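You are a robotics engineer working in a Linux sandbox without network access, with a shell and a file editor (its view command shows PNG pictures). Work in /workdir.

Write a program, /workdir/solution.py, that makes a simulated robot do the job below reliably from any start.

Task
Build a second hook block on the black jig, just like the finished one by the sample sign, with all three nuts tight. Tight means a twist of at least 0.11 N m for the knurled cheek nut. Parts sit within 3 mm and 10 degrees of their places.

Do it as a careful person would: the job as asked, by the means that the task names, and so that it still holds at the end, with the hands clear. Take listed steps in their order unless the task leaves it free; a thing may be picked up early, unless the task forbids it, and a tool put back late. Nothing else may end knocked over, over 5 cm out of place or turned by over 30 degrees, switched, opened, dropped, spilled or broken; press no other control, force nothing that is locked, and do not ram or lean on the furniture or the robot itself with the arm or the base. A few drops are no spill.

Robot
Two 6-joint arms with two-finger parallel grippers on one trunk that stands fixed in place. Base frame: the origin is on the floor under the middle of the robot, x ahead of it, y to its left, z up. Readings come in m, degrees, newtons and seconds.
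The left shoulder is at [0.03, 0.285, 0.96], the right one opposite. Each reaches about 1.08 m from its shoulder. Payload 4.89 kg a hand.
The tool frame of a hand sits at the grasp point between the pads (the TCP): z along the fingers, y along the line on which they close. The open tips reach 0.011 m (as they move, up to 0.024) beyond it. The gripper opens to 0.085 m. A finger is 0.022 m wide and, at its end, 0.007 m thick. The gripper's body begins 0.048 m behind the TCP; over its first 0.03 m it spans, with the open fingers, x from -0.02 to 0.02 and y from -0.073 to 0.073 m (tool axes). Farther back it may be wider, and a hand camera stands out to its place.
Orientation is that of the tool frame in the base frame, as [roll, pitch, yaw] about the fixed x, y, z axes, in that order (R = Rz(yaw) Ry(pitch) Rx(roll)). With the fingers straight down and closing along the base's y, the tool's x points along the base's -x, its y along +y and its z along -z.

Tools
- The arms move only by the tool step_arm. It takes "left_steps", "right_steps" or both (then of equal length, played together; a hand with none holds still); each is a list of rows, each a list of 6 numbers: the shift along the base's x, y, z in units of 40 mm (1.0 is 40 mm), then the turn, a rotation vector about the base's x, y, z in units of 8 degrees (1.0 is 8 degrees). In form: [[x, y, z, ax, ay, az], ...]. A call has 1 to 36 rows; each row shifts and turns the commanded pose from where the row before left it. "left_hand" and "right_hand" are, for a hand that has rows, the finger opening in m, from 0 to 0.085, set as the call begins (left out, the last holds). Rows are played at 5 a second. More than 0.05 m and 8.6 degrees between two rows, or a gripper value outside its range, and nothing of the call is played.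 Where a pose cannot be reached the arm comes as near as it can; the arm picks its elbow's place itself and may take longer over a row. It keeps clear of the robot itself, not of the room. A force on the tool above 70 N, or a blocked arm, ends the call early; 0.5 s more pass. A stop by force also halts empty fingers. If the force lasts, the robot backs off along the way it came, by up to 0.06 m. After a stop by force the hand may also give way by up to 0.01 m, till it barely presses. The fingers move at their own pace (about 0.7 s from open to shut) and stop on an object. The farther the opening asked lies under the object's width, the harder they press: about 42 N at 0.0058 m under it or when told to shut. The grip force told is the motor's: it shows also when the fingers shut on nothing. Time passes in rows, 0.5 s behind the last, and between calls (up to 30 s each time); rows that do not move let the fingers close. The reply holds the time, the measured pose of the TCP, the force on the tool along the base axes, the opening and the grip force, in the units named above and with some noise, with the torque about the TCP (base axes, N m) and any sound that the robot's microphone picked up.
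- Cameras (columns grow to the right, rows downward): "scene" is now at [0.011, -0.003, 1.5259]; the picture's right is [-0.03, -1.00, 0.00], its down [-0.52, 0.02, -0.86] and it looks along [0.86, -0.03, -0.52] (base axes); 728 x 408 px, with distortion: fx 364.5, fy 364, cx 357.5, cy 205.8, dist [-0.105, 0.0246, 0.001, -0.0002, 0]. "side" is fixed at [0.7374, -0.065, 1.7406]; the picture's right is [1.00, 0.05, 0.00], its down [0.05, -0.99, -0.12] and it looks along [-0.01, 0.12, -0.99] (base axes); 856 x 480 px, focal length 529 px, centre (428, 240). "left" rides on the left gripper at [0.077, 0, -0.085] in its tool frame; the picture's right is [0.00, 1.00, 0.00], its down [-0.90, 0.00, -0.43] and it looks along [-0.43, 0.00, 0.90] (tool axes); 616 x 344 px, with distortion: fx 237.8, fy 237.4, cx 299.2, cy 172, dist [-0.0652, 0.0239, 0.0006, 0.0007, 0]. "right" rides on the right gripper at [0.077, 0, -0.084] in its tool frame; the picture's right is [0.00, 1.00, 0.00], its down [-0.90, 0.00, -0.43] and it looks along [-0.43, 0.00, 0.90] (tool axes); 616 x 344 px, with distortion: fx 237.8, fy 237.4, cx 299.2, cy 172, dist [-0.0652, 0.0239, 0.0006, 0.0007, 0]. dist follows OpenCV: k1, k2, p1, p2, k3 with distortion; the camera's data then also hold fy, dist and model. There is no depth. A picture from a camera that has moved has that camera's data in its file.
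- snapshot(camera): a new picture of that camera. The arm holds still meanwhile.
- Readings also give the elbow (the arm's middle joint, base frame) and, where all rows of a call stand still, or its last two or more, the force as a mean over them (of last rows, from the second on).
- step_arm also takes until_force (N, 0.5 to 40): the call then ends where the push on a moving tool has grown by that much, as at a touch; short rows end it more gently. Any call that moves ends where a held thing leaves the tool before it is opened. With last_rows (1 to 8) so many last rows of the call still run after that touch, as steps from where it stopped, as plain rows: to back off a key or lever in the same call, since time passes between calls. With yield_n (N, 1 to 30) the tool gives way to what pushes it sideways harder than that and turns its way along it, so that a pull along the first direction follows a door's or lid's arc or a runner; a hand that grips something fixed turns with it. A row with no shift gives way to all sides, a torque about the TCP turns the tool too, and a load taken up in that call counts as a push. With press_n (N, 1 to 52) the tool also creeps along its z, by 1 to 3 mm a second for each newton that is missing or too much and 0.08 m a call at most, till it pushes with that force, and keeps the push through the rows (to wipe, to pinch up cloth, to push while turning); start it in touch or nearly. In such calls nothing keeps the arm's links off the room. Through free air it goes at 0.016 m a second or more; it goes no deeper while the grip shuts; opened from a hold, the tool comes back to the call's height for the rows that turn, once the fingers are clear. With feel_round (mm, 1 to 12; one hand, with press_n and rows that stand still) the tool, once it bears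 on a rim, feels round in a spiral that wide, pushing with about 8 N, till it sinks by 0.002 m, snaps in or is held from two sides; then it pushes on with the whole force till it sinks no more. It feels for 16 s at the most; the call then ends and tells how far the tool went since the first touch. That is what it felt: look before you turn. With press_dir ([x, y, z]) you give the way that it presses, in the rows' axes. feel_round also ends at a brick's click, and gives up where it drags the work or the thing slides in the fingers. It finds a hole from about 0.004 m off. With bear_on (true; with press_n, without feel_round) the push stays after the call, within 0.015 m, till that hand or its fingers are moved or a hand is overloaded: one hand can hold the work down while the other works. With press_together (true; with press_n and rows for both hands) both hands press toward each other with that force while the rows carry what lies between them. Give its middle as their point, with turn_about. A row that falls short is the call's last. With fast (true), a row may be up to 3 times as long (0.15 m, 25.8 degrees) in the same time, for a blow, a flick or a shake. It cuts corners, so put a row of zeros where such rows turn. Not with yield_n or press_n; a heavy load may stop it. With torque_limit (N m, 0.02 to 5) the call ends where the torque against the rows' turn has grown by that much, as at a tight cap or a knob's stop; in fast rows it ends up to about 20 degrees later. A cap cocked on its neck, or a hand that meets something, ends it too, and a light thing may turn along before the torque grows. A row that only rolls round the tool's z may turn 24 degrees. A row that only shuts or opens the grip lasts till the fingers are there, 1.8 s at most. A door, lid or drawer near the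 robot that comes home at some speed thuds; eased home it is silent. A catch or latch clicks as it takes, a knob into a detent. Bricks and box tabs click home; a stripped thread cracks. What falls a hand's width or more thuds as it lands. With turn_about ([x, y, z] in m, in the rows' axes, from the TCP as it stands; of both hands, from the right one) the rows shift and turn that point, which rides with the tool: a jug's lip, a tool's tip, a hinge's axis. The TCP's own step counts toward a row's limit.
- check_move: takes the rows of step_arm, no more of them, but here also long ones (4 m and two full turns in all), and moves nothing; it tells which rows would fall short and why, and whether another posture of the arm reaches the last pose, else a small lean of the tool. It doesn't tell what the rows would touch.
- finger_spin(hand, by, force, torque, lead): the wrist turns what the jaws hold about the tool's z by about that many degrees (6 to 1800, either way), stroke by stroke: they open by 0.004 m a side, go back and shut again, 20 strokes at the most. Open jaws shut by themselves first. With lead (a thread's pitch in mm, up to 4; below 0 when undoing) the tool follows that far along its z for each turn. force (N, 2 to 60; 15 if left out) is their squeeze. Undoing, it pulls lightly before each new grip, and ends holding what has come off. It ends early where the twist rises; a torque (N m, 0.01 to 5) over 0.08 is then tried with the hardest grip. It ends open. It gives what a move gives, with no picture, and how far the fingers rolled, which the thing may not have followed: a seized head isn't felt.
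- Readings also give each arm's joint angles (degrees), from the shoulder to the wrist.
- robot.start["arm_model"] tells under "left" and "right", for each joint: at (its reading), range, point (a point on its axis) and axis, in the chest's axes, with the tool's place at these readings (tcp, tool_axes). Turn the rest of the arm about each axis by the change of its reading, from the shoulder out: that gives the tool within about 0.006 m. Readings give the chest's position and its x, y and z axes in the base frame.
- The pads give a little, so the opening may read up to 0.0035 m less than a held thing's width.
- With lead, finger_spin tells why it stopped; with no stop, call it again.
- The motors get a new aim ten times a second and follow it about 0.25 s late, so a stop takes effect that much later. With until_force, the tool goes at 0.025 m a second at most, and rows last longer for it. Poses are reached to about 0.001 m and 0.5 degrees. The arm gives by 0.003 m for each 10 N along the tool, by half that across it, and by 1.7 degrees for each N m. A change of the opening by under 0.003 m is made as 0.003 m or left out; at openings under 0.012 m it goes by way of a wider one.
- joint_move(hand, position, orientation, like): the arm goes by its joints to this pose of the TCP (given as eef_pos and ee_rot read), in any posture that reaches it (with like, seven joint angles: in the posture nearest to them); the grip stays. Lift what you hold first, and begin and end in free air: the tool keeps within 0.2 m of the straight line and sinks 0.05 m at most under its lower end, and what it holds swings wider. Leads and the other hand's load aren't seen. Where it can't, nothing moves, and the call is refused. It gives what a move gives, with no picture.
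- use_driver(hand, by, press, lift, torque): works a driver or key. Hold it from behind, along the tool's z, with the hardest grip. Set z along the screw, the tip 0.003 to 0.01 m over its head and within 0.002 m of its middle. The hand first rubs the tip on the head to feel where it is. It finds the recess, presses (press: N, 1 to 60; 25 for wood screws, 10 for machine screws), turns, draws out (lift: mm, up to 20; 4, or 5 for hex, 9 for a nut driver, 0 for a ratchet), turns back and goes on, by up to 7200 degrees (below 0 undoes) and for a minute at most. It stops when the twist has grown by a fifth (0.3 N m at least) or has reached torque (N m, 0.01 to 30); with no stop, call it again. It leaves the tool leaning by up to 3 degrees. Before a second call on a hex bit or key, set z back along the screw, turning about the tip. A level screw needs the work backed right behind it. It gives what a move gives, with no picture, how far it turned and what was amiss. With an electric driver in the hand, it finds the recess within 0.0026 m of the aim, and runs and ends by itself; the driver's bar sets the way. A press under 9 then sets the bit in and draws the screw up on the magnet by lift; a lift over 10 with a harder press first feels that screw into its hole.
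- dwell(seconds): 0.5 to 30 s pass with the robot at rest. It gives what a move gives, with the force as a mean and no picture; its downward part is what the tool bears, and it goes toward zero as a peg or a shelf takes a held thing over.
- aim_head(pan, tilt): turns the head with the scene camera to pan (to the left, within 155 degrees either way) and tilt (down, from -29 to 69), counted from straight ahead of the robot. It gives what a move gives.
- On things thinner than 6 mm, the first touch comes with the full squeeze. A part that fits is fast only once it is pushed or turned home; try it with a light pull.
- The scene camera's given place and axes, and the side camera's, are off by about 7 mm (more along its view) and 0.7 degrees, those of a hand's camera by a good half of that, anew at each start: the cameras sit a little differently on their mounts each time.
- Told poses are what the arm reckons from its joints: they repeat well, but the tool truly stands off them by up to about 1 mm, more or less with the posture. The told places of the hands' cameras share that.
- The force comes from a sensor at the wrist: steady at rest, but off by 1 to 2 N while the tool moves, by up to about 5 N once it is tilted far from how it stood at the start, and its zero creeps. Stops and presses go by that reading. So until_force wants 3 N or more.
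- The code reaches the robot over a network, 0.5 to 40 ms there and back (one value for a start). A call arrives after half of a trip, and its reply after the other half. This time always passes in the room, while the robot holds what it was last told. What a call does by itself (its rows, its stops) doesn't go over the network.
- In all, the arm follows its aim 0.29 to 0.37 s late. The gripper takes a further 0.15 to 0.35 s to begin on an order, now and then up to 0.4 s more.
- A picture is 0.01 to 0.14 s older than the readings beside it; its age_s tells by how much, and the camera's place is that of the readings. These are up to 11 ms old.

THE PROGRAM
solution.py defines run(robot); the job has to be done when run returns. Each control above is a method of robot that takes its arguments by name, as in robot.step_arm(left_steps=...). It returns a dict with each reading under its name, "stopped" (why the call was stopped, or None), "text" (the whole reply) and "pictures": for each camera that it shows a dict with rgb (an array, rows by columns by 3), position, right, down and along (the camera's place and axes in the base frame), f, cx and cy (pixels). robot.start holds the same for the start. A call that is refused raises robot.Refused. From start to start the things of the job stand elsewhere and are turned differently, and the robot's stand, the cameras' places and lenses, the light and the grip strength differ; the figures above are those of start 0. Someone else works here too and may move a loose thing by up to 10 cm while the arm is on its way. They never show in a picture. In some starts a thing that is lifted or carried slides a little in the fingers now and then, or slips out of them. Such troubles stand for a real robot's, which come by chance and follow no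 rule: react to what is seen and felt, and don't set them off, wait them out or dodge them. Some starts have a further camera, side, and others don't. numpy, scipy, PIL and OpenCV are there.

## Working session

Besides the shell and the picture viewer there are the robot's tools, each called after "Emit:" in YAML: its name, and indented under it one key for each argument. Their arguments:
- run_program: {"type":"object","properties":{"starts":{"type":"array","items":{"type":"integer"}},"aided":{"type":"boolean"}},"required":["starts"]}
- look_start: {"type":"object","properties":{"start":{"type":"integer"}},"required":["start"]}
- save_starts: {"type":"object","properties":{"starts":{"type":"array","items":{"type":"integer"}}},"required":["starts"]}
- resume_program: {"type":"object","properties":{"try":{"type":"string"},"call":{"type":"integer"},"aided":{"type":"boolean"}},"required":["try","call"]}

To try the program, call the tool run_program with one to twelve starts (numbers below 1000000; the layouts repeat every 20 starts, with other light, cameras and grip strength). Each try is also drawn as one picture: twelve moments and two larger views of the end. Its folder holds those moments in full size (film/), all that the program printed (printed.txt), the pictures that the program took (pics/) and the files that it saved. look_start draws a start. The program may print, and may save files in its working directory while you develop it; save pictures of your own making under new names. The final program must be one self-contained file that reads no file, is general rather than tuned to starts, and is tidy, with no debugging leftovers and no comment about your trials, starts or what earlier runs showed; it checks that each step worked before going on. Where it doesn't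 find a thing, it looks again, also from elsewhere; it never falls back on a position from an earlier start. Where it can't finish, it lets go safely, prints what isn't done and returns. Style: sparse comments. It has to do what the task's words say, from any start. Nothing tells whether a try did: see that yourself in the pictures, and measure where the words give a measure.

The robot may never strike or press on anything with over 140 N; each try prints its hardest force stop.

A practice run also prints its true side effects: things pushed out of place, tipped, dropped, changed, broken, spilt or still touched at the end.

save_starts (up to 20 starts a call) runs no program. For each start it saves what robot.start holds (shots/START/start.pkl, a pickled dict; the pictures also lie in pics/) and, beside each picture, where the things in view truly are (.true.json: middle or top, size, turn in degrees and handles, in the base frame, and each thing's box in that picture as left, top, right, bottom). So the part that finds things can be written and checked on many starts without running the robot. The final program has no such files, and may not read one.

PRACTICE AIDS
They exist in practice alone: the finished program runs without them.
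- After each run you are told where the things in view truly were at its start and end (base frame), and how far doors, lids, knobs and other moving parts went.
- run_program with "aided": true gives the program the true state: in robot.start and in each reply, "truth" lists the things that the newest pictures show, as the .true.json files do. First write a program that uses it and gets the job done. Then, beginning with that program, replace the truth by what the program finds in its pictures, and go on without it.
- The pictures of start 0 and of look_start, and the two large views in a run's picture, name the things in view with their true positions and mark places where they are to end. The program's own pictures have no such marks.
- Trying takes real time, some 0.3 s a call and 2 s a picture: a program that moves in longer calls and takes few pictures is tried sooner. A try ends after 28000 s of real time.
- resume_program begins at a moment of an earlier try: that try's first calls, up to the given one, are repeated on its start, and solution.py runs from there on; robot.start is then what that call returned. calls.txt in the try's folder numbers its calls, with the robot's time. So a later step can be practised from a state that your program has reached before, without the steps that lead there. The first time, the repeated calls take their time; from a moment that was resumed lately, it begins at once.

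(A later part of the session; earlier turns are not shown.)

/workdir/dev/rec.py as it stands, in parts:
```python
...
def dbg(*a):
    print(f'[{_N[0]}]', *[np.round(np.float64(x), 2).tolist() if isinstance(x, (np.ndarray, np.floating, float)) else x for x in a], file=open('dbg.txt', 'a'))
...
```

```bash
cd /workdir/dev; cat p1_head.py p2_shapes.py p5_plan.py; cat cfg.py rec.py build.sh exjig.py extip.py
```

```text
"""Builds a hook block on the jig: sheaves, spacers, hook, front cheek and three nuts.

Lengths are in mm and angles in degrees. A thing's pose is [x, y, z of its underside, yaw].
"""
from collections import namedtuple
from contextlib import suppress
from itertools import product

import cv2
import numpy as np
from scipy.optimize import least_squares
from scipy.spatial.transform import Rotation

UP = np.array([0.0, 0.0, 1.0])


class Trouble(Exception):
    """A step that did not work."""


class Slipped(Trouble):
    """The fingers lost what they held or bore on."""


def heading(angle):
    return np.array([np.cos(np.radians(angle)), np.sin(np.radians(angle)), 0.0])


def bearing(vector):
    return np.degrees(np.arctan2(vector[1], vector[0]))


def wrap(angle):
    return (angle + 180.0) % 360.0 - 180.0


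def turned(angle):
    return np.column_stack([heading(angle), heading(angle + 90), UP])


def apart(a, b):
    return np.hypot(a[0] - b[0], a[1] - b[1])


def point_on(pose, along, across=0.0, up=0.0):
    return pose[:3] + turned(pose[3]) @ (along, across, up)


def attitude(pose):
    """The pose's axes; pitch and roll may follow its yaw."""
    return Rotation.from_euler("ZYX", pose[3:], degrees=True).as_matrix() if len(pose) > 4 else turned(pose[3])


def placed(points, pose):
    return points[:, :3] @ attitude(pose).T + pose[:3]


# ---------------------------------------------------------------- shapes

# A row of lines is an edge point, its direction (the solid lies to its left) and the depth
# of the wall under it. A row of drums is an upright cylinder: x, y, radius, foot, top.
Shape = namedtuple("Shape", "lines drums")

HOOK_PIN, MIDDLE_PIN, WIDE_PIN = 52.0, -2.0, -48.0
PINS = (HOOK_PIN, MIDDLE_PIN, WIDE_PIN)
JIG_HEIGHT = 16.0  # from the bench to the back cheek's face, where the jig's pose is taken
PIN_TIP, STACK, PLATE, REST_HEIGHT = 36.0, 24.0, 2.0, 9.0
BOWL = 36.0  # from the hook's eye to the middle of its bowl
NUT_HEIGHT, PITCH = 10.0, 0.8


def arc(x, y, z, radius, start=0.0, end=360.0, wall=0.0, gap=1.5):
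    count = max(8, int(np.radians(abs(end - start)) * radius / gap))
    a = np.radians(start + (np.arange(count) + 0.5) / count * (end - start))
    way, one = np.sign(end - start), np.ones(count)
    return np.column_stack([x + radius * np.cos(a), y + radius * np.sin(a), z * one,
                            -way * np.sin(a), way * np.cos(a), 0 * one, wall * one])


def line(start, end, wall=0.0, gap=2.5):
    start, run = np.array(start, float), np.subtract(end, start)
    count = max(3, int(np.linalg.norm(run) / gap))
    points = start + (np.arange(count)[:, None] + 0.5) / count * run
    return np.column_stack([points, np.tile([*(run / np.linalg.norm(run)), wall], (count, 1))])


def shape(lines, drums=()):
    return Shape(np.vstack(lines), np.array(drums, float).reshape(-1, 5))


def joined(*shapes):
    return shape([s.lines for s in shapes], np.vstack([s.drums for s in shapes]))


def shifted(model, along, up):
    return shape([model.lines + (along, 0, up, 0, 0, 0, 0)], model.drums + (along, 0, 0, up, up))


def extent(model):
    return np.hypot(*model.lines[:, :2].T).max()


def cheek_lines(z):
    lines = [arc(WIDE_PIN, 0, z, 18.9, 88, 272), arc(HOOK_PIN, 0, z, 14.9, -88, 88),
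             line((-47, -18.9, z), (52, -14.9, z)), line((52, 14.9, z), (-47, 18.9, z))]
    return lines + [arc(x, y, z, 2.0) for x in (-25, 19, 32) for y in (-9, 9)]


def sheave(radius):
    return shape([arc(0, 0, 24, 4.4, gap=1), arc(0, 0, 24, 7.8), arc(0, 0, 15.3, radius)],
                 [(0, 0, 8, 15.3, 24), (0, 0, radius, 8.7, 15.3)])


def wheel(bore, *drums):
    """A round part about its middle, made of drums that are given by radius and half height."""
    rims = [arc(0, 0, half, radius, wall=2 * half) for radius, half in drums]
    return shape(rims + [arc(0, 0, drums[0][1], bore)], [(0, 0, radius, -half, half) for radius, half in drums])


SPACER_SHAPE = shape([arc(0, 0, 8, 4.4, gap=1), arc(0, 0, 8, 7.7, wall=7.5)], [(0, 0, 7.7, 0, 8)])
NUT_SHAPE = shape([arc(0, 0, 10, 2.7, gap=0.6), arc(0, 0, 10, 9.5, wall=9)], [(0, 0, 9.5, 0, 10)])
BOWL_SHAPE = shape([arc(BOWL, 0, 8, 14.9, -160, 88, 8), line((37, 10.3, 8), (42.9, 4, 8), 8, 1.5),
                    arc(BOWL, 0, 8, 7.9, 30, -175, 8)])
HOOK_SHAPE = shape([arc(0, 0, 8, 4.4, gap=1), arc(0, 0, 8, 9, 30, 330, 8), BOWL_SHAPE.lines,
                    line((9, -4, 8), (21, -4, 8), 8, 1.5), line((23, 4, 8), (9, 4, 8), 8, 1.5)])
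CHEEK_SHAPE = shape(cheek_lines(PLATE) + [arc(x, 0, PLATE, 2.8) for x in PINS])
SAMPLE_SHAPE = shape(cheek_lines(28) + [arc(x, 0, 38, 9.5) for x in PINS])
THREADS = shape([np.zeros((0, 7))], [(x, 0, 2.5, STACK + PLATE, PIN_TIP - 0.6) for x in PINS])
BACK_CHEEK = joined(shape(cheek_lines(0), [(x, 0, 4, 0, 21) for x in PINS]), THREADS)
CLOSED_BLOCK = joined(shape(cheek_lines(STACK + PLATE)), THREADS)
PEGS = ((-71, 0), (71, 0), (-48, 22.7), (-48, -22.7), (44, 19.1), (44, -19.1))
BASE = shape([arc(x, y, 1.8, 2.8) for x, y in PEGS]
             + [line((-76, -32, -3), (76, -32, -3), 13), line((80, -28, -3), (80, 28, -3), 13),
                line((76, 32, -3), (-76, 32, -3), 13), line((-80, 28, -3), (-80, -28, -3), 13)])
JIG = joined(BASE, BACK_CHEEK)

# width: where the fingers take it. grip: the finger tips' height over its underside.
# blocks: the room it takes (middle along its axis, half length, half width, radius added, height).
# face: points of its own colour. tint: bounds on log(red / green) and log(blue / green) there.
# handle: the grip's place along its axis.
Kind = namedtuple("Kind", "name shape is_round width grip blocks face tint handle", defaults=[0.0])

TEAL = Kind("teal sheave", sheave(25), True, 50, 2.5, [(0, 0, 0, 25, 16), (0, 0, 0, 8, 24)],
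            arc(0, 0, 15.3, 19), ((-4, -0.5), (-0.1, 0.5)))
CREAM = Kind("cream sheave", sheave(15), True, 30, 2.5, [(0, 0, 0, 15, 16), (0, 0, 0, 8, 24)],
             arc(0, 0, 15.3, 12), ((-0.1, -0.5), (0.28, 0.05)))
SPACER = Kind("spacer", SPACER_SHAPE, True, 16, 1.0, [(0, 0, 0, 8, 8)],
              arc(0, 0, 8, 6), ((-0.15, -0.33), (0.2, 0.2)))
HOOK = Kind("hook", HOOK_SHAPE, False, 18, 1.0, [(12, 12, 0, 9, 8), (BOWL, 0, 0, 15, 8)],
            arc(BOWL, 0, 8, 11.4, -160, 40), ((0.4, -1), (4, 0.6)))
CHEEK = Kind("front cheek", CHEEK_SHAPE, False, 35, -4.5, [(0, 49, 0, 19, PLATE)],
             line((-40, 0, PLATE), (40, 0, PLATE)), ((-0.05, 0.02), (0.8, 1)), -3.0)
NUT = Kind("nut", NUT_SHAPE, True, 20, 1.0, [(0, 0, 0, 10, 10)],
           arc(0, 0, 10, 6.2), ((-0.05, -1.6), (0.45, -0.25)))
SAMPLE = Kind("sample", SAMPLE_SHAPE, False, 35, 0,
              [(0, 49, 0, 19, 40), (MIDDLE_PIN, 0, 0, 25, 18), (HOOK_PIN + BOWL, 0, 0, 15, 18)],
              line((-35, 0, 28), (-15, 0, 28)), CHEEK.tint)
SMALL_PARTS = TEAL, HOOK, CREAM, SPACER, NUT

# How a round part may lie after a fall: its shape about its middle, its axis' tilt, its middle's height.
Lie = namedtuple("Lie", "shape tilt height")
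LIES = {TEAL.name: [Lie(wheel(4.4, (8, 12), (25, 3.3)), 90, 25)],
        CREAM.name: [Lie(wheel(4.4, (8, 12), (15, 3.3)), *way) for way in ((51, 13.8), (90, 15))],
        SPACER.name: [Lie(wheel(4.4, (7.8, 4)), 90, 8)], NUT.name: [Lie(wheel(2.7, (9.6, 5)), 90, 10)]}

JIG_BLOCKS = [(0, 80, 32, 0, -3)] + [(x, 0, 0, 4, PIN_TIP) for x in PINS]
REST_BLOCKS = [(-40, 5, 22, 0, 0), (46, 5, 22, 0, 0), (3, 43, 5, 0, -5.5)]

# The build: what goes where along the jig, and at which height over the back cheek.
Seat = namedtuple("Seat", "name kind along height")
SEATS = [Seat("cream sheave", CREAM, WIDE_PIN, 0), Seat("teal sheave", TEAL, MIDDLE_PIN, 0),
         Seat("lower spacer", SPACER, HOOK_PIN, 0), Seat("hook", HOOK, HOOK_PIN, 8),
         Seat("upper spacer", SPACER, HOOK_PIN, 16), Seat("front cheek", CHEEK, 0, STACK),
         Seat("middle nut", NUT, MIDDLE_PIN, STACK + PLATE),
         Seat("wide end nut", NUT, WIDE_PIN, STACK + PLATE),
         Seat("hook end nut", NUT, HOOK_PIN, STACK + PLATE)]
HOOK_SEAT, CHEEK_SEAT, NUT_SEATS = SEATS[3], SEATS[5], SEATS[6:]


def fallen_cheek(tilt, handle):
    """The cheek as it looks with that pitch and roll, to be taken at handle."""
    axes, lines = attitude(np.r_[0, 0, 0, 0, tilt]), CHEEK_SHAPE.lines
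    points, ways = lines[:, :3] @ axes.T, lines[:, 3:6] @ axes.T
    points[:, 2] = np.round(points[:, 2])
    width = np.interp(handle, (-45, 54), (37.8, 29.8))
    return CHEEK._replace(shape=shape([np.column_stack([points, ways, lines[:, 6]])]), handle=handle,
                          width=width * axes[1, 1], grip=CHEEK.grip + handle * axes[2, 0] - width / 2 * abs(axes[2, 1]))


# ---------------------------------------------------------------- planning

Grasp = namedtuple("Grasp", "arm yaw lean")
Plan = namedtuple("Plan", "cost grasp goal")
Stroke = namedtuple("Stroke", "arm lean first last")
FINGER_PLAY = 7.0  # a side, while the fingers go down round a part
LEANS = (0, 8, -8, 16, -16, 24, -24, 32, -32, 40, -40)


def placed_blocks(blocks, pose):
    return [[*point_on(pose, along)[:2], pose[3], length, width, radius, pose[2] + top]
            for along, length, width, radius, top in blocks]


def gaps(points, blocks):
    """The distance from each point to the nearest of the placed blocks."""
    x, y, yaw, length, width, radius, top = np.array(blocks).T
    local = (points[:, :1] - x + 1j * (points[:, 1:2] - y)) * np.exp(-1j * np.radians(yaw))
    aside = np.hypot(np.maximum(abs(local.real) - length, 0), np.maximum(abs(local.imag) - width, 0))
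    return np.maximum(aside - radius, points[:, 2:3] - top).min(1)


def room_at(pose, blocks):
    return gaps(np.array([[pose[0], pose[1], 0.0]]), blocks)[0]


def hand_points(tcp, yaw, lean, opening):
    """Points on the outside of the fingers, the gripper's body and the camera."""
    half, tip = opening / 2, finger_reach(opening)
    finger = [(half, 0), (half + 7.5, 0), (half + 10, 15), (half + 14, 30), (half + 24, 38),
              (min(half + 38, 70), 52), (73, tip + 48), (35, tip + 48), (0, tip + 48)]
    points = [(x * (1 + back / 90), s * y, tip - back)
              for y, back in finger for s in (-1, 1) for x in (-11, -4, 4, 11)]
    points += [(x, y, z) for x, z in ((-42, -80), (55, -70), (80, -68), (105, -78))
               for y in (-28, -14, 0, 14, 28)]
    return tcp + np.array(points) @ tool_axes(yaw, lean).T


def gripping(kind, pose, yaw, lean):
    """Where the TCP is when the fingers have the part between their tips."""
    tips = point_on(pose, kind.handle, up=kind.grip)
    return tips + finger_drop(kind.width, lean) * UP + overhang(lean) * heading(yaw)


def cradling(kind, pose, yaw, lean):
    """Where the TCP is with the fingers round a tipped wheel, whose grip counts from its middle."""
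    return pose[:3] - (finger_reach(kind.width) + kind.grip) * tool_axes(yaw, lean)[:, 2]


def hand_cost(arm, kind, tcp, yaw, lean, blocks, lift):
    """How awkward it is to have the fingers round a part at tcp and to lift them; inf if it can't be done."""
    stretch, roll = arm.posture(tcp + lift * UP, yaw, lean)
    if stretch > MAX_STRETCH or roll > MAX_ROLL:
        return np.inf
    room = gaps(hand_points(tcp, yaw, lean, kind.width + 2 * FINGER_PLAY), blocks).min()
    return roll / 40 + max(0, stretch - 770) / 6 + 2 * max(0, 7 - room) if room >= 0.5 else np.inf


def pose_cost(arm, kind, pose, yaw, lean, blocks, safe_height):
    crossing = max(0, -arm.side * pose[1] - 100)
    return hand_cost(arm, kind, gripping(kind, pose, yaw, lean), yaw, lean, blocks, safe_height - pose[2]) + crossing / 20


def hand_yaws(kind, pose):
    if kind.is_round:
        return np.arange(0.0, 360.0, 15.0)
    offsets = (0, -20, 20) if kind is HOOK else (0,)
    return [pose[3] + flip + offset for flip in (0, 180) for offset in offsets]


def best_transfer(arms, thing, goals, any_turn, blocks, safe_height):
    """The least awkward way to take the thing to one of the goals, or None."""
    kind, pose, best = thing.kind, thing.pose, Plan(np.inf, None, None)
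    for lean in [lean for lean in LEANS if abs(lean) >= 20 or not thing.is_low]:
        for arm in arms if abs(lean) < best.cost else ():
            picks = sorted((pose_cost(arm, kind, pose, yaw, lean, blocks, safe_height) + thing.penalty(yaw), yaw)
                           for yaw in hand_yaws(kind, pose))
            for (cost, yaw), goal in product(picks[:8], goals):
                for turn in np.arange(-180.0, 180.0, 15.0) if any_turn else [goal[3] - pose[3]]:
                    end = np.r_[goal[:3], pose[3] + turn]
                    total = cost + abs(lean) + abs(arm.unwound(yaw + turn, end) - arm.unwound(yaw, pose)) / 50
                    if total < best.cost:
                        total += pose_cost(arm, kind, end, yaw + turn, lean, blocks, safe_height)
                    if total < best.cost:
                        best = Plan(total, Grasp(arm, yaw, lean), end)
    return best if best.grasp else None


def cradling_cost(arm, kind, stations, yaw, blocks, lift):
    """How awkward it is to hold a tipped wheel at these poses and leans."""
    return sum(hand_cost(arm, kind, cradling(kind, pose, yaw, lean), yaw, lean, blocks, lift) + lean ** 2 / 100
               for pose, lean in stations)


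def cheapest(ways):
    """The best of some ways that each begin with their cost, without it; None if none can be done."""
    cost, *way = min(ways, key=lambda way: way[0])
    return way if np.isfinite(cost) else None


def best_righting(arms, kind, pose, blocks, lift):
    """The grasp across a tipped wheel and the lean from which it falls flat, or None."""
    return cheapest((cradling_cost(arm, kind, [(pose, lean), (pose, lean + turn)], pose[3] + flip, blocks, lift),
                     Grasp(arm, pose[3] + flip, lean), lean + turn)
                    for arm, flip, lean, turn in product(arms, (0, 180), range(-30, 31, 5), (-50, 50))
                    if abs(lean + turn) <= 40 and (pose[4] == 90 or (turn > 0) == (flip > 0)))


def best_retrieval(arms, grips, pose, goal, blocks, lift):
    """The grasp and grip by which a wheel on its rim is taken by its faces and brought to goal, or None."""
    return cheapest((cradling_cost(arm, grip, [(pose, lean), (goal, lean)], pose[3] + side, blocks, lift) + grip.grip,
                     Grasp(arm, pose[3] + side, lean), grip)
                    for arm, grip, side, lean in product(arms, grips, (-90, 90), LEANS[:7]))


def best_stroke(arms, pose, blocks, safe_height):
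    """The arm, lean and range of yaw with which a nut at pose is turned best, or None."""
    strokes = []
    for arm, lean in product(arms, range(0, 41, 5)):
        yaws = around(arm.swing(pose) + 180, 160, 4)
        costs = np.array([pose_cost(arm, NUT, pose, yaw, lean, blocks, safe_height) for yaw in yaws])
        for run in np.split(np.arange(len(yaws)), np.flatnonzero(np.isinf(costs))):
            run = run[np.isfinite(costs[run])]
            if len(run) > 12:
                strokes.append((lean + 600 / len(run) + costs[run].mean() / 4,
                                Stroke(arm, lean, yaws[run[-1]], yaws[run[0]])))
    return min(strokes, key=lambda stroke: stroke[0])[1] if strokes else None


SPIN = True

# ---- development recorder
import pickle as _pickle, traceback as _tb, os as _os, time as _time
class _Rec:
    def __init__(s, robot):
        s._r = robot; s.start = robot.start; s.Refused = robot.Refused; s.log = [('start', {}, s._slim(robot.start))]
    def _slim(s, o):
        o = dict(o)
        if o.get('pictures'):
            o['pictures'] = {c: {k: (cv2.imencode('.png', v)[1] if k == 'rgb' else v) for k, v in p.items()} for c, p in o['pictures'].items()}
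        return o
    def __getattr__(s, name):
        f = getattr(s._r, name)
        def g(**k):
            o = f(**k); s.log.append((name, k, s._slim(o))); _N[0] = len(s.log) - 1; return o
        return g
_N = [0]
def dbg(*a):
    print(f'[{_N[0]}]', *[np.round(np.float64(x), 2).tolist() if isinstance(x, (np.ndarray, np.floating, float)) else x for x in a], file=open('dbg.txt', 'a'))
_run = run
def run(robot):
    r = _Rec(robot); t = _time.process_time()
    try:
        _run(r)
    except Exception:
        print(_tb.format_exc())
    _pickle.dump(r.log, open('log.pkl', 'wb')); print('cpu', round(_time.process_time() - t, 1))
#!/bin/bash
cd /workdir/dev; cat p1_head.py p2_shapes.py p3_vision.py p4_arm.py "$@" rec.py > ../solution.py
SPIN = False
_drops = {'cream sheave': ['cheek'], 'lower spacer': [(24, 3)], 'middle nut': [(25, 2)], 'wide end nut': [(-25, -2)], 'teal sheave': [(25, 0)], 'hook': [(25, -14)]}
_put = Job.put
def _drop(self, seat, yaw):
    if not _drops.get(seat.name):
        return _put(self, seat, yaw)
    d = _drops[seat.name].pop(0); hold = self.hold; arm = hold.arm
    goal = np.r_[(self.rest[:3] if d == 'cheek' else point_on(self.jig, *d)), yaw]
    goal[2] = self.safe_height
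    arm.move(*hold.hand_at(goal), stride=CARRYING)
    if d == 'cheek': arm.move(arm.tcp - 35 * UP, stride=10)
    arm.jaws(arm.width + 9)
    dbg('DROPPED', seat.name, d, goal); arm.jaws(70); arm.look()
    raise Slipped('test drop')
del _drops['teal sheave'], _drops['hook']
Job.put = _drop
Job.insist.__kwdefaults__['attempts'] = 4
ATTEMPTS = 4
SPIN = False
_tips = {'cream sheave': [(26, -26)], 'teal sheave': [(35, -54)], 'lower spacer': [(35, -54)], 'upper spacer': [(-35, 45)], 'middle nut': [(35, -54)]}
def _tip(self, kind, first, last, turn):
    thing = min(self.things(kind), key=lambda t: apart(t.pose, self.nearest_arm(t.pose).foot))
    arm = self.nearest_arm(thing.pose)
    yaws = [y for y in arm.swing(thing.pose) + 180 + np.arange(-120, 121, 10)]
    def cost(y): return sum(hand_cost(arm, kind, gripping(kind, thing.pose, y, l), y, l, self.blocks(thing), 62) for l in (first, last))
    yaw = min(yaws, key=cost); dbg('tip', kind.name, yaw, cost(yaw))
    self.pick(thing, Grasp(arm, yaw, first))
    hold = self.hold; half = {16: 4, 20: 5}.get(kind.width, 12)
    mid = hold.pose()[:3] + half * UP; off = (mid - arm.tcp) @ arm.axes
    goal = np.r_[hold.origin[:2], arm.bench + kind.width / 2]
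    arm.move(goal + 20 * UP - tool_axes(arm.yaw, last) @ off, arm.yaw, last, stride=10)
    arm.sink(30, 3, 1)
    dbg('TIPPED', kind.name, arm.tcp + arm.axes @ off, arm.yaw)
    arm.look()
    self.let_go(); arm.look()
    self.stale = True
def _build(self):
    self.insist(self.prepare)
    for arm in self.rig.arms: self.insist(self.feel_bench, arm)
    for kind, a, b in _PLAN:
        for _ in range(2):
            try: _tip(self, kind, a, b, 0); break
            except Trouble as t: dbg('tip failed', t); self.recover(); self.survey()
            if len(self.things(kind)) < self.wanted(kind): break
        self.survey()
        for _ in range(3):
            if len(self.things(kind)) == self.wanted(kind): break
            try: self.right(kind, *self.find_tipped(kind))
            except Trouble as t: dbg('right failed', t); self.recover()
            self.survey()
        print(kind.name, len(self.things(kind)), 'after', _)
_PLAN = [(CREAM, 26, -26), (SPACER, 20, -68), (NUT, 20, -68)]
Job.build = _build
```

```bash
cd /workdir/dev; cat p3_vision.py
```

```text
# ---------------------------------------------------------------- seeing

OPPONENT = np.array([[0.58, 0.58, 0.58], [1.1, -1.1, 0.0], [0.6, 0.6, -1.2]], np.float32)
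Fit = namedtuple("Fit", "pose support")


def finger_reach(width):
    """How far the finger tips stand beyond the TCP."""
    return np.interp(width, (16, 28, 34, 50, 70, 85), (24.3, 23.9, 23.4, 21.1, 16.4, 11.0))


def sample(image, pixels, how=cv2.INTER_LINEAR):
    pixels = np.asarray(pixels, np.float32)
    return cv2.remap(image, pixels[..., 0], pixels[..., 1], how)


class View:
    """A picture, with its camera's place corrected by mount (shift and turn in camera axes)."""

    def __init__(self, picture, mount=np.zeros(6)):
        self.rgb = picture["rgb"].astype(np.float32)
        self.contrast = cv2.GaussianBlur(self.rgb, (0, 0), 0.6) @ OPPONENT.T
        self.focal = np.array([picture["f"], picture.get("fy", picture["f"])])
        self.centre = np.array([picture["cx"], picture["cy"]])
        self.lens = picture.get("dist", np.zeros(5))
        axes = np.column_stack([picture["right"], picture["down"], picture["along"]])
        self.told = 1000 * np.array(picture["position"]), Rotation.from_matrix(axes).as_matrix()
        self.clear = np.zeros(self.rgb.shape[:2], np.float32)
        self.clear[3:-3, 3:-3] = 1
        self.remount(mount)

    def remount(self, mount):
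        self.mount, (place, axes) = mount, self.told
        self.eye = place + axes @ mount[:3]
        self.axes = axes @ Rotation.from_rotvec(np.radians(mount[3:])).as_matrix()

    def project(self, points):
        local = (points - self.eye) @ self.axes
        flat = np.clip(local[..., :2] / np.maximum(local[..., 2:], 1.0), -3, 3)
        x, y = flat[..., 0], flat[..., 1]
        k1, k2, p1, p2, k3 = self.lens
        r = x * x + y * y
        skew = np.stack([2 * p1 * x * y + p2 * (r + 2 * x * x),
                         2 * p2 * x * y + p1 * (r + 2 * y * y)], -1)
        return (flat * (1 + r * (k1 + r * (k2 + r * k3)))[..., None] + skew) * self.focal + self.centre

    def mask_gripper(self, tcp, axes, width):
        tip, half = finger_reach(width), width / 2
        pad = [(11, half, tip), (11, half + 8, tip), (11, half, tip - 40), (11, half + 15, tip - 36)]
        links = [(14, half, tip - 36), (19, half + 22, tip - 36), (20, 78, -48), (20, 0, -52)]
        for side in (-1, 1):
            for corners in (pad, links):
                self.mask(tcp + [(s * x, side * y, z) for x, y, z in corners for s in (-1, 1)] @ axes.T)

    def mask(self, points):
        hull = cv2.convexHull(np.round(self.project(points)).astype(np.int32))
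        cv2.fillConvexPoly(self.clear, hull, 0)
        cv2.polylines(self.clear, [hull], True, 0, 3)

    def sees(self, points):
        return sample(self.clear, self.project(points)[None])[0] > 0.99

    def shows(self, kind, pose):
        """Whether the picture has the kind's colour where its face would be."""
        points = placed(kind.face, pose)
        points = points[self.sees(points)]
        if not len(points):
            return False
        red, green, blue = np.log(np.median(sample(self.rgb, self.project(points)[None])[0], 0) + 8)
        tint = np.array([red - green, blue - green])
        return bool((tint > kind.tint[0]).all() and (tint < kind.tint[1]).all())

    def ahead(self, height):
        """The middle of the part of a level at that height which the camera sees best."""
        return np.r_[self.eye[:2] + 50 * heading(bearing(self.axes[:, 2]))[:2], height]


def visible_edges(view, model, pose, screens=()):
    """Points, directions and weights of the model's edges in sight, in its own axes."""
    eye = (view.eye - pose[:3]) @ attitude(pose)
    lines = [model.lines]
    for x, y, radius, foot, top in model.drums:
        if top - foot > radius:
            aside = radius * heading(bearing((x - eye[0], y - eye[1])) + 90)
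            lines += [line((x, y, foot + 1) + s * aside, (x, y, top - 0.5) + s * aside, gap=1.2)
                      for s in (-1, 1)]
    lines = np.vstack(lines)
    sight = eye - lines[:, :3]
    facing = sight[:, 0] * lines[:, 4] - sight[:, 1] * lines[:, 3] > 0.15 * sight[:, 2]
    feet = lines[facing & (lines[:, 6] > 0)]
    points = np.vstack([lines[:, :3], feet[:, :3] - feet[:, 6:] * UP])
    ways = np.vstack([lines[:, 3:6], feet[:, 3:6]])
    weights = np.r_[np.ones(len(lines)), np.full(len(feet), 0.4)]

    seen = view.sees(placed(points, pose))
    slope = (eye - points)[:, :2] / (eye - points)[:, 2:]
    for x, y, radius, foot, top in [*model.drums, *screens]:
        offset = points[:, :2] - (x, y)
        rise = -(offset * slope).sum(1) / np.maximum((slope ** 2).sum(1), 1e-9)
        rise = np.minimum(np.maximum(rise, np.maximum(foot - points[:, 2], 0)), top - points[:, 2])
        miss = np.linalg.norm(offset + slope * rise[:, None], axis=1)
        seen &= (points[:, 2] > top - 0.3) | (miss > radius - 0.3)
    return points[seen], ways[seen], weights[seen]


def find_edges(view, model, pose, reach, screens=()):
    """Looks up to reach pixels across each edge of the model for the edge in the picture."""
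    points, ways, weights = visible_edges(view, model, pose, screens)
    if not len(points):
        return points, np.zeros((0, 2)), np.zeros((0, 2)), weights, weights
    pixels = view.project(placed(points, pose))
    along = view.project(placed(points + 0.1 * ways, pose)) - pixels
    across = along[:, ::-1] * (-1, 1) / np.maximum(np.linalg.norm(along, axis=1), 1e-9)[:, None]
    steps = np.arange(-reach - 1, reach + 1.01, 0.25)
    profile = sample(view.contrast, pixels[:, None] + steps[:, None] * across[:, None], cv2.INTER_CUBIC)
    change = np.linalg.norm(profile[:, 5:] - profile[:, :-5], axis=2)
    steps = (steps[5:] + steps[:-5])[1:-1] / 2
    before, at, after = change[:, :-2], change[:, 1:-1], change[:, 2:]
    merit = at * ((at >= before) & (at > after)) * np.exp(-0.5 * (steps / reach) ** 2)
    best = np.arange(len(points)), merit.argmax(1)
    bend = np.minimum(before[best] - 2 * at[best] + after[best], -1e-6)
    shift = steps[best[1]] + np.clip(0.125 * (before[best] - after[best]) / bend, -0.25, 0.25)
    strength = (merit[best] > 0) * at[best] ** 2 / (at[best] ** 2 + 12.0 ** 2)
    return points, pixels + shift[:, None] * across, across, weights, strength


def misfit(view, pose, edges):
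    points, pixels, across = edges[:3]
    return ((view.project(placed(points, pose)) - pixels) * across).sum(1)


def weighted_misfit(views, pose, edges):
    return np.concatenate([misfit(view, pose, e) * e[3] * e[4] for view, e in zip(views, edges)])


def fit(views, model, pose, free=(0, 1), reaches=(3, 2, 1.25), screens=()):
    """Moves the model onto the pictures' edges; support is the share of its edges found."""
    pose, free = np.array(pose, float), list(free)
    for reach in reaches:
        edges = [find_edges(view, model, pose, reach, screens) for view in views]
        if sum(len(e[0]) for e in edges) < 15:
            return Fit(pose, 0.0)
        spread = np.eye(len(pose))[free]
        step = least_squares(
            lambda d: np.r_[weighted_misfit(views, pose + d @ spread, edges), 0.02 * d],
            np.zeros(len(free)), loss="cauchy", f_scale=0.25 * reach, max_nfev=15).x
        pose = pose + step @ spread
    found = sum((e[3] * e[4] * (abs(misfit(view, pose, e)) < 0.8)).sum() for view, e in zip(views, edges))
    return Fit(pose, found / sum(e[3].sum() for e in edges))


def fit_mount(views, poses, height=None):
    """The camera's error on its mount and the jig's pose, from views that show the jig at poses."""
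    slack = np.array([8, 8, 8, 0.8, 0.8, 0.8])

    def split(guess):
        return guess[:6], np.r_[guess[6:8], guess[8] if height is None else height, guess[9]]

    def errors(guess):
        mount, pose = split(guess)
        for view in views:
            view.remount(mount)
        return np.r_[weighted_misfit(views, pose, edges), mount / slack]

    for view in views:
        view.remount(np.zeros(6))
    edges = [find_edges(view, JIG, pose, 1.5) for view, pose in zip(views, poses)]
    guess = least_squares(errors, np.r_[np.zeros(6), np.median(poses, axis=0)], loss="soft_l1", max_nfev=15).x
    for _ in range(2):
        guess = least_squares(errors, guess, loss="cauchy", f_scale=0.3, max_nfev=15).x
        errors(guess)
        edges = [find_edges(view, JIG, split(guess)[1], 1.25) for view in views]
    return split(guess)


def level_grid(centre, cells, pitch):
    ticks = np.arange(-cells, cells + 1) * pitch
    return np.stack([*np.meshgrid(ticks, ticks), np.zeros((len(ticks),) * 2)], -1) + centre[:3]


def peaks(scores, count, radius):
    """The cells and values of the highest scores that lie more than radius apart."""
    scores, found = scores.copy(), []
    for _ in range(count):
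        cell = np.unravel_index(scores.argmax(), scores.shape)
        found.append((cell, scores[cell]))
        cv2.circle(scores, (int(cell[1]), int(cell[0])), int(radius), -1, -1)
    return found


def match_scores(view, model, centre, span, yaws, pitch):
    """How well the model's level edges match at each yaw and each place within span of centre."""
    size = int(extent(model) / pitch) + 2
    cells = int(span / pitch)
    grid = level_grid(centre, cells + size, pitch)
    scores = np.zeros((len(yaws), 2 * cells + 1, 2 * cells + 1), np.float32)
    for height in np.unique(model.lines[:, 2]):
        pixels = view.project(grid + height * UP)
        flat = sample(view.contrast, pixels)
        dx, dy = (cv2.Sobel(flat, -1, *order) / 8 for order in ((1, 0), (0, 1)))
        level = sample(view.clear, pixels) / ((dx * dx + dy * dy).sum(2) + 7.0 ** 2)
        field = np.dstack([(dx * dx - dy * dy).sum(2) * level, 2 * (dx * dy).sum(2) * level])
        lines = model.lines[model.lines[:, 2] == height]
        for score, yaw in zip(scores, yaws):
            spots = np.round(lines[:, :3] @ turned(yaw).T / pitch).astype(int) + size
            double = 2 * np.radians(bearing(lines[:, 3:5].T) + yaw + 90)
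            stamp = np.zeros((2 * size + 1, 2 * size + 1, 2), np.float32)
            np.add.at(stamp, (spots[:, 1], spots[:, 0]), np.column_stack([np.cos(double), np.sin(double)]))
            score += cv2.matchTemplate(field, stamp, cv2.TM_CCORR) / len(model.lines)
    return scores


def matches(view, model, centre, span, yaws=(0.0,), pitch=1.0, count=1):
    """The best poses within span of centre, with their scores."""
    scores, grid = match_scores(view, model, centre, span, yaws, pitch), level_grid(centre, int(span / pitch), pitch)
    return [Fit(np.r_[grid[cell], yaws[scores[(..., *cell)].argmax()]], score)
            for cell, score in peaks(scores.max(0), count, max(12, 0.4 * extent(model)) / pitch)]


def changes(before, now, centre):
    """The places on centre's level that differ between two sets of pictures from the same spots."""
    grid = level_grid(centre, 330, 1.5)
    least = np.full(grid.shape[:2], np.inf, np.float32)
    for views in zip(before, now):
        old, new = (np.log(sample(view.rgb, view.project(grid)) + 20) for view in views)
        clear = np.prod([sample(view.clear, view.project(grid)) for view in views], axis=0) > 0.99
        clear &= np.linalg.norm(grid - views[0].ahead(centre[2]), axis=2) < 200
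        change = cv2.GaussianBlur(new - old - np.median((new - old)[clear], axis=0), (0, 0), 0.8) @ OPPONENT.T
        change = cv2.GaussianBlur(np.minimum(np.linalg.norm(change, axis=2), 0.5), (0, 0), 2.5)
        least[clear] = np.minimum(least, change)[clear]
    least[np.isinf(least)] = 0
    return [Fit(grid[cell], score) for cell, score in peaks(least, 40, 14) if score > 0.23]


def around(yaw, turn, step=1.0):
    return yaw + np.arange(-turn, turn + step / 2, step)


def best_of(fits):
    return max(fits, key=lambda found: found.support)


def nearest_views(views, model, pose):
    whole = [view for view in views if view.sees(placed(model.lines, pose)).mean() > 0.85]
    return sorted(whole, key=lambda view: apart(view.eye, pose))[:3]


def fit_tilted(view, model, pose):
    return fit([view], model, np.r_[pose[:4], 0, 0], range(6), (6, 4, 3, 2, 1.25))


def search(views, kind, height):
    """Everything in the views that looks like the kind lying at that height, the likeliest first."""
    size = extent(kind.shape)
    pitch = np.interp(size, (15, 70), (1, 2))
    yaws = (0.0,) if kind.is_round else np.arange(0, 360, 360 / round(1.3 * size))
    rough = [match for view in views
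             for match in matches(view, kind.shape, view.ahead(height), 190, yaws, pitch, 8 if kind.is_round else 3)]
    tried, found = [], []
    for pose, score in sorted(rough, key=lambda match: -match.support):
        if score < 0.45 or any(apart(pose, other) < 4 for other in tried):
            continue
        tried.append(pose)
        nearest = nearest_views(views, kind.shape, pose)
        if any(view.shows(kind, pose) for view in nearest):
            fits = sorted((fit([view], kind.shape, pose, freedom(kind)) for view in nearest),
                          key=lambda each: -each.support)[:2]
            found.append(Fit(fits[0].pose, np.mean([each.support for each in fits])))
    return found


def facing(view, pose):
    """The same pose of a wheel, with its axis toward the camera's side."""
    if (view.eye - pose[:3]) @ attitude(pose)[:, 2] > 0:
        return pose
    return np.r_[pose[:3], pose[3] + 180, 180 - pose[4], 0]


def tipped_scores(view, model, pose, span):
    """How well a wheel that is tilted and turned as in pose matches at each place within span."""
    pose = facing(view, pose)
    points, ways, _ = visible_edges(view, model, pose)
    if len(points) < 15:
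        return np.zeros((2 * span + 1,) * 2)
    sights = placed(points, pose) - view.eye, placed(points + 0.1 * ways, pose) - view.eye
    here, ahead = (sight * (pose[2] - view.eye[2]) / sight[:, 2:] + view.eye - pose[:3] for sight in sights)
    return match_scores(view, shape([np.column_stack([here * (1, 1, 0), ahead - here])]), pose, span, [0], 1)[0]


def fit_tipped(views, lie, place, span=16):
    """The likeliest pose of a wheel that lies that way near a place on the bench."""
    middle, rough, fits = place + lie.height * UP, [], []
    for yaw in range(0, 180 if lie.tilt == 90 else 360, 10):
        scores = np.mean([tipped_scores(view, lie.shape, np.r_[middle, yaw, lie.tilt, 0], span) for view in views], 0)
        (cell, score), = peaks(scores, 1, 0)
        rough.append(Fit(np.r_[level_grid(middle, span, 1)[cell], yaw, lie.tilt, 0], score))
    pose, score = best_of(rough)
    for view in views:
        found = fit([view], lie.shape, facing(view, pose), (0, 1, 3), (2, 1.25))
        fits.append(Fit(pose + found.pose - facing(view, pose), found.support))
    poses, supports = zip(*fits)
    dbg('tipped?', pose, score, np.array(supports), np.ptp(poses, axis=0)[[0, 1, 3]])
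    return Fit(np.median(poses, axis=0), (score + np.mean(supports)) / 2)


def freedom(kind):
    return (0, 1) if kind.is_round else (0, 1, 3)
```

```bash
cd /workdir/dev; cat p4_arm.py; cat resume.py mkresume.py replay.py
```

```text
# ---------------------------------------------------------------- moving

ARM_FOOT, WRIST_ASIDE, WRIST_LINK, HAND_LENGTH = np.array([60.0, 420.0, 960.0]), 134.0, 100.0, 242.0
MAX_STRETCH, MAX_ROLL = 809.0, 168.0
STILL = np.zeros(6)
FINE = np.array([40, 40, 40, 16, 16, 16])


def tool_axes(yaw, lean=0.0):
    """Fingers down, the camera on the side of yaw; lean tips the fingers away from that side."""
    upright = np.column_stack([heading(yaw), heading(yaw - 90), -UP])
    return upright @ Rotation.from_euler("y", -lean, degrees=True).as_matrix()


def finger_drop(width, lean):
    """How far the lowest corner of the finger tips is under the TCP."""
    return finger_reach(width) * np.cos(np.radians(lean)) + 12 * abs(np.sin(np.radians(lean)))


def overhang(lean):
    """How far the TCP of a leaning hand stands beside the point that it grips."""
    return 0.4 * (lean - np.clip(lean, -20, 20))


def corner_offset(lean):
    """How far the TCP of a leaning hand stands beside the lowest edge of its nearly shut fingers."""
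    return finger_reach(0) * np.sin(np.radians(lean)) - 11 * np.cos(np.radians(lean)) * np.sign(lean)


def row(shift, before, after):
    turn = Rotation.from_matrix(after @ before.T).as_rotvec(degrees=True)
    return np.r_[shift / 40, turn / 8]


class Arm:
    def __init__(self, rig, name):
        self.rig, self.name = rig, name
        self.side = 1 if name == "left" else -1
        self.foot = ARM_FOOT * (1, self.side, 1)
        self.mount = np.zeros(6)
        self.bench = None  # the bench's height as this arm sees or feels it
        self.sightings = None  # views of the bare jig, and its pose in each

    def reading(self, what):
        return np.array(self.rig.state[f"{self.name}_{what}"], float)

    @property
    def tcp(self):
        return 1000 * self.reading("eef_pos")

    @property
    def axes(self):
        return Rotation.from_euler("xyz", self.reading("ee_rot"), degrees=True).as_matrix()

    @property
    def width(self):
        return 1000 * float(self.reading("width"))

    @property
    def yaw(self):
        return self.unwound(bearing(self.axes[:, 1]) + 90, self.tcp)

    @property
    def lean(self):
        return np.degrees(np.arcsin(-self.axes[2, 0]))

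    @property
    def lowest(self):
        return self.tcp[2] - finger_drop(self.width, self.lean)

    def swing(self, point):
        """The bearing of the arm's plane with its wrist at point."""
        offset = point[:3] - self.foot
        return bearing(offset) + self.side * np.degrees(np.arcsin(WRIST_ASIDE / np.hypot(*offset[:2])))

    def unwound(self, yaw, point):
        middle = self.swing(point) + 180
        return middle + wrap(yaw - middle)

    def posture(self, tcp, yaw, lean=0.0):
        """How far the arm is stretched and its last joint rolled at a pose."""
        axes = tool_axes(yaw, lean)
        wrist = tcp - HAND_LENGTH * axes[:, 2]
        left = heading(self.swing(wrist) + 90)
        link = np.cross(axes[:, 2], left)
        link /= np.linalg.norm(link)
        stretch = np.linalg.norm(wrist - self.foot + self.side * WRIST_ASIDE * left - WRIST_LINK * link)
        return stretch, abs(bearing(-link @ axes))

    def reaches(self, tcp, yaw, lean=0.0, spare=0.0):
        stretch, roll = self.posture(tcp, yaw, lean)
        return stretch < MAX_STRETCH - spare and roll < MAX_ROLL

    def drawn_in(self, tcp, yaw, lean=0.0):
        """The pose's place, moved toward the arm's foot till it is in reach."""
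        inward = -heading(bearing(tcp - self.foot))
        while self.posture(tcp, yaw, lean)[0] > MAX_STRETCH - 8:
            tcp = tcp + 2 * inward
        return tcp

    def play(self, rows, opening=None, **options):
        """Plays rows; tells whether a touch that the options ask for ended them."""
        if opening is not None:
            options[f"{self.name}_hand"] = float(np.clip(opening, 0, 85)) / 1000
        for first in range(0, len(rows), 36):
            steps = [[float(value) for value in step] for step in rows[first:first + 36]]
            stopped = self.rig.call("step_arm", **{f"{self.name}_steps": steps}, **options)["stopped"]
            if stopped and "left the tool" in stopped:
                raise Slipped("a part slipped from the fingers")
            if stopped and "until_force" not in options:
                raise Trouble(stopped)
            if stopped:
                return True
        return False

    def move(self, tcp, yaw=None, lean=None, stride=40.0, **options):
        """Goes to a pose and rests there; the way is straight unless a turn would leave the arm's reach."""
        first = np.r_[self.tcp, self.yaw, self.lean]
        last = np.r_[tcp, self.unwound(self.yaw if yaw is None else yaw, tcp), self.lean if lean is None else lean]
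        way, turn = np.linalg.norm((last - first)[:3]), np.linalg.norm((last - first)[3:])
        detour = 0.075 * turn * max(abs(first[4]), abs(last[4]))
        poses = np.linspace(first, last, int(max((way + detour) / stride, turn / 7.5)) + 2)
        for pose in poses[1:-1] if turn > 15 else ():
            pose[:3] = self.drawn_in(pose[:3], *pose[3:])
        axes = [self.axes] + [tool_axes(*pose[3:]) for pose in poses[1:]]
        rows = list(map(row, np.diff(poses[:, :3], axis=0), axes, axes[1:]))
        if self.play(rows + [STILL] * 2, **options):
            raise Trouble("something is in the hand's way")
        if np.linalg.norm(tcp - self.tcp) > 6:
            raise Trouble("the arm fell short")

    def home_in(self, tcp, yaw, lean):
        """Ends a move with the whole steps of 1 mm and half a degree that the arm can make."""
        for _ in range(3):
            error = row(tcp - self.tcp, self.axes, tool_axes(yaw, lean)) * FINE
            steps = np.round(error) * (abs(error) > (0.6, 0.6, 1.0, 0.7, 0.7, 0.7))
            if not steps.any():
                return
            self.play([steps / FINE, STILL, STILL])

    def sink(self, depth, force=4.0, stride=2.0):
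        """Goes down by depth; tells whether it met something on the way."""
        count = int(depth / stride) + 1
        return self.play([[0, 0, -depth / count / 40, 0, 0, 0]] * count, until_force=force)

    def lift_off(self, height):
        """Ends a press and goes up till the TCP is at least that high."""
        for _ in range(6):
            with suppress(Slipped):
                self.play([np.r_[UP * 8 / 40, 0, 0, 0]] * 2 + [STILL] * 2)
                if self.tcp[2] > height:
                    return
        raise Trouble("the hand does not come free")

    def orbit(self, angle, radius, **options):
        """Screws the hand round an upright axis that is radius behind the TCP."""
        count = int(abs(angle) / (23 if abs(self.lean) < 2 else 8)) + 1
        yaws = self.yaw + angle * np.arange(count + 1) / count
        rows = [np.r_[(radius * (heading(end) - heading(start)) + PITCH * (end - start) / 360 * UP) / 40,
                      0, 0, (end - start) / 8] for start, end in zip(yaws, yaws[1:])]
        self.play(rows + [STILL] * 2, **options)

    def jaws(self, opening):
        self.play([STILL] * 2, opening)

    def holds(self, kind):
        return abs(self.width - kind.width) < 2.5 and self.reading("grip_force") > 5

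    def twist(self, centre, count=1):
        """The torque about the upright through centre with the arm at rest, as a mean of so many readings."""
        readings = []
        for index in range(count):
            if index:
                self.play([STILL])
            lever = (self.tcp - centre) / 1000
            readings.append((self.reading("wrist_torque") + np.cross(lever, self.reading("wrist_force")))[2])
        return np.mean(readings)

    def look(self):
        view = View(self.rig.call("snapshot", camera=self.name)["pictures"][self.name], self.mount)
        view.mask_gripper(self.tcp, self.axes, self.width)
        return view


class Rig:
    def __init__(self, robot):
        self.robot, self.state = robot, dict(robot.start)
        self.left, self.right = Arm(self, "left"), Arm(self, "right")
        self.arms = self.left, self.right

    def call(self, control, **arguments):
        reply = getattr(self.robot, control)(**arguments)
        self.state.update(reply)
        return reply



def _setup(self):
    M, B = {'left': [2.38, 1.01, -4.61, -0.14, 0.51, 0.02], 'right': [-1.55, 1.06, -8.77, -0.16, -0.18, 0.52]}, {'left': 760.83, 'right': 759.9}
    for arm in self.rig.arms:
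        arm.mount, arm.bench = np.array(M[arm.name]), B[arm.name]
    self.jig, self.rest, self.done = np.array([716.92, 108.54, 775.9, 224.83]), np.array([637.43, 234.3, 767.93, 229.78]), SEATS[:0]
    self.active = min(self.rig.arms, key=lambda arm: arm.tcp[2])
    self.rise(self.active)
Job.prepare = _setup
Job.feel_bench = lambda self, arm: None
# mkresume.py RUNDIR CALL NDONE  -> resume.py : a build that skips calibration
import sys,re,json
d,call,nd=sys.argv[1],int(sys.argv[2]),int(sys.argv[3])
M={};B={};jig=None;rest=None
for l in open(d+'/dbg.txt'):
    if int(re.match(r'\[(\d+)',l)[1])>call: break
    if m:=re.search(r'\] mount (\w+) (\[.*?\]) (\[.*?\])',l): M[m[1]]=json.loads(m[2]); B[m[1]]=json.loads(m[3])[2]-16; jig=json.loads(m[3])
    if m:=re.search(r'\] jig \S+ (\[.*?\]) (\S+)',l): jig=json.loads(m[1])
    if rest is None and (m:=re.search(r'seen front cheek (\[.*?\])',l)): rest=json.loads(m[1])
open('/workdir/dev/resume.py','w').write(f'''
def _setup(self):
    M, B = {M}, {B}
    for arm in self.rig.arms:
        arm.mount, arm.bench = np.array(M[arm.name]), B[arm.name]
    self.jig, self.rest, self.done = np.array({jig}), np.array({rest}), SEATS[:{nd}]
    self.active = min(self.rig.arms, key=lambda arm: arm.tcp[2])
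    self.rise(self.active)
Job.prepare = _setup
Job.feel_bench = lambda self, arm: None
''')
# replay.py RUNDIR N : feeds a run's logged replies to solution.py while its calls agree
import sys,os; sys.path[:0]=['/workdir','/workdir/dev']
from lg import *
log=load(os.path.abspath(sys.argv[1])); N=int(sys.argv[2]); os.chdir('/tmp')
if os.path.exists('dbg.txt'): os.remove('dbg.txt')
import solution
class Done(BaseException): pass
class R:
    Refused=KeyError
    def __init__(s): s.i=0; s.start={**log[0][2],'pictures':pics(log[0][2])}
    def __getattr__(s,name):
        def g(**k):
            s.i+=1
            if s.i>=min(N,len(log)): print('reached',s.i); raise Done
            n,kk,o=log[s.i]
            if n!=name or set(k)!=set(kk) or any('steps' in x and abs(np.sum(k[x],0)-np.sum(kk[x],0)).max()>0.05 for x in k): print('differs at',s.i,name,list(k),n,list(kk)); raise Done
            return {**o,'pictures':pics(o)}
        return g
try: getattr(solution,'_run',solution.run)(R())
except Done: pass
```

```bash
cd /workdir; cat > /tmp/found.py <<'E'
import glob,re,collections,numpy as np
D=collections.defaultdict(list)
for f in glob.glob('runs/0[12][0-9]_*/dbg.txt'):
    if int(f[5:8])<15: continue
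    for l in open(f):
        m=re.match(r'\[(\d+)\] found (.*?) ([-\d.]+) \[.*?\] ([-\d.]+) eye',l)
        if m: D[m[2]].append((float(m[3]),float(m[4]),f[5:-8],m[1]))
for k,v in D.items():
    v.sort(); print(k,len(v),[x for x in v[:8]], np.percentile([x[0] for x in v],[10,50]))
E
python3 /tmp/found.py; cat /tmp/sub.py
```

```text
cream sheave 58 [(0.13, 0.12, '025_start121', '53'), (0.14, 0.18, '019_start81', '78'), (0.57, 0.43, '015_start21', '89'), (0.58, 0.47, '015_start21', '43'), (0.58, 0.82, '027_start3', '75'), (0.59, 0.62, '025_start102', '53'), (0.6, 0.51, '015_start21', '112'), (0.61, 0.5, '015_start21', '66')] [0.597 0.78 ]
spacer 101 [(0.33, 0.4, '028_start4', '169'), (0.51, 0.4, '025_start101', '318'), (0.53, 0.36, '025_start101', '241'), (0.55, 0.43, '025_start101', '153'), (0.74, 0.58, '028_start4', '286'), (0.74, 0.67, '015_start20', '113'), (0.81, 0.73, '025_start100', '120'), (0.81, 0.74, '019_start80', '92')] [0.82 0.93]
nut 109 [(0.19, 0.15, '025_start110', '332'), (0.55, 0.54, '025_start100', '357'), (0.59, 0.63, '019_start81', '233'), (0.6, 0.58, '019_start60', '392'), (0.6, 0.7, '016_start53', '563'), (0.61, 0.6, '025_start121', '192'), (0.61, 0.65, '025_start111', '337'), (0.62, 0.48, '025_start102', '372')] [0.628 0.92 ]
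teal sheave 52 [(0.15, 0.18, '016_start41', '74'), (0.84, 0.81, '025_start105', '72'), (0.85, 0.72, '019_start80', '72'), (0.85, 0.83, '025_start102', '73'), (0.86, 0.74, '015_start20', '64'), (0.86, 0.82, '026_start107', '66'), (0.87, 0.83, '019_start74', '73'), (0.88, 0.66, '025_start100', '100')] [0.861 0.92 ]
hook 42 [(0.69, 0.69, '019_start74', '112'), (0.7, 0.73, '025_start121', '135'), (0.72, 0.62, '019_start81', '164'), (0.72, 0.65, '019_start74', '144'), (0.72, 0.73, '016_start41', '210'), (0.73, 0.73, '016_start41', '248'), (0.76, 0.71, '025_start101', '206'), (0.77, 0.73, '025_start102', '140')] [0.721 0.85 ]
front cheek 90 [(0.43, 0.36, '024_start76', '155'), (0.49, 0.47, '024_start76', '288'), (0.5, 0.43, '019_start76', '260'), (0.51, 0.5, '024_start76', '368'), (0.61, 0.76, '020_start76', '275'), (0.61, 0.76, '020_start76', '702'), (0.61, 0.77, '020_start76', '589'), (0.62, 0.77, '020_start76', '475')] [0.62 0.65]
def sub(f,a,b,n=1):
    f='/workdir/dev/'+f
    s=open(f).read(); assert s.count(a)>=1,(f,a); assert n==0 or s.count(a)==n,(f,a,s.count(a)); open(f,'w').write(s.replace(a,b))
def between(f,a,b,new):
    f='/workdir/dev/'+f
    s=open(f).read(); i=s.index(a); j=s.index(b,i); open(f,'w').write(s[:i]+new+s[j:])
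```

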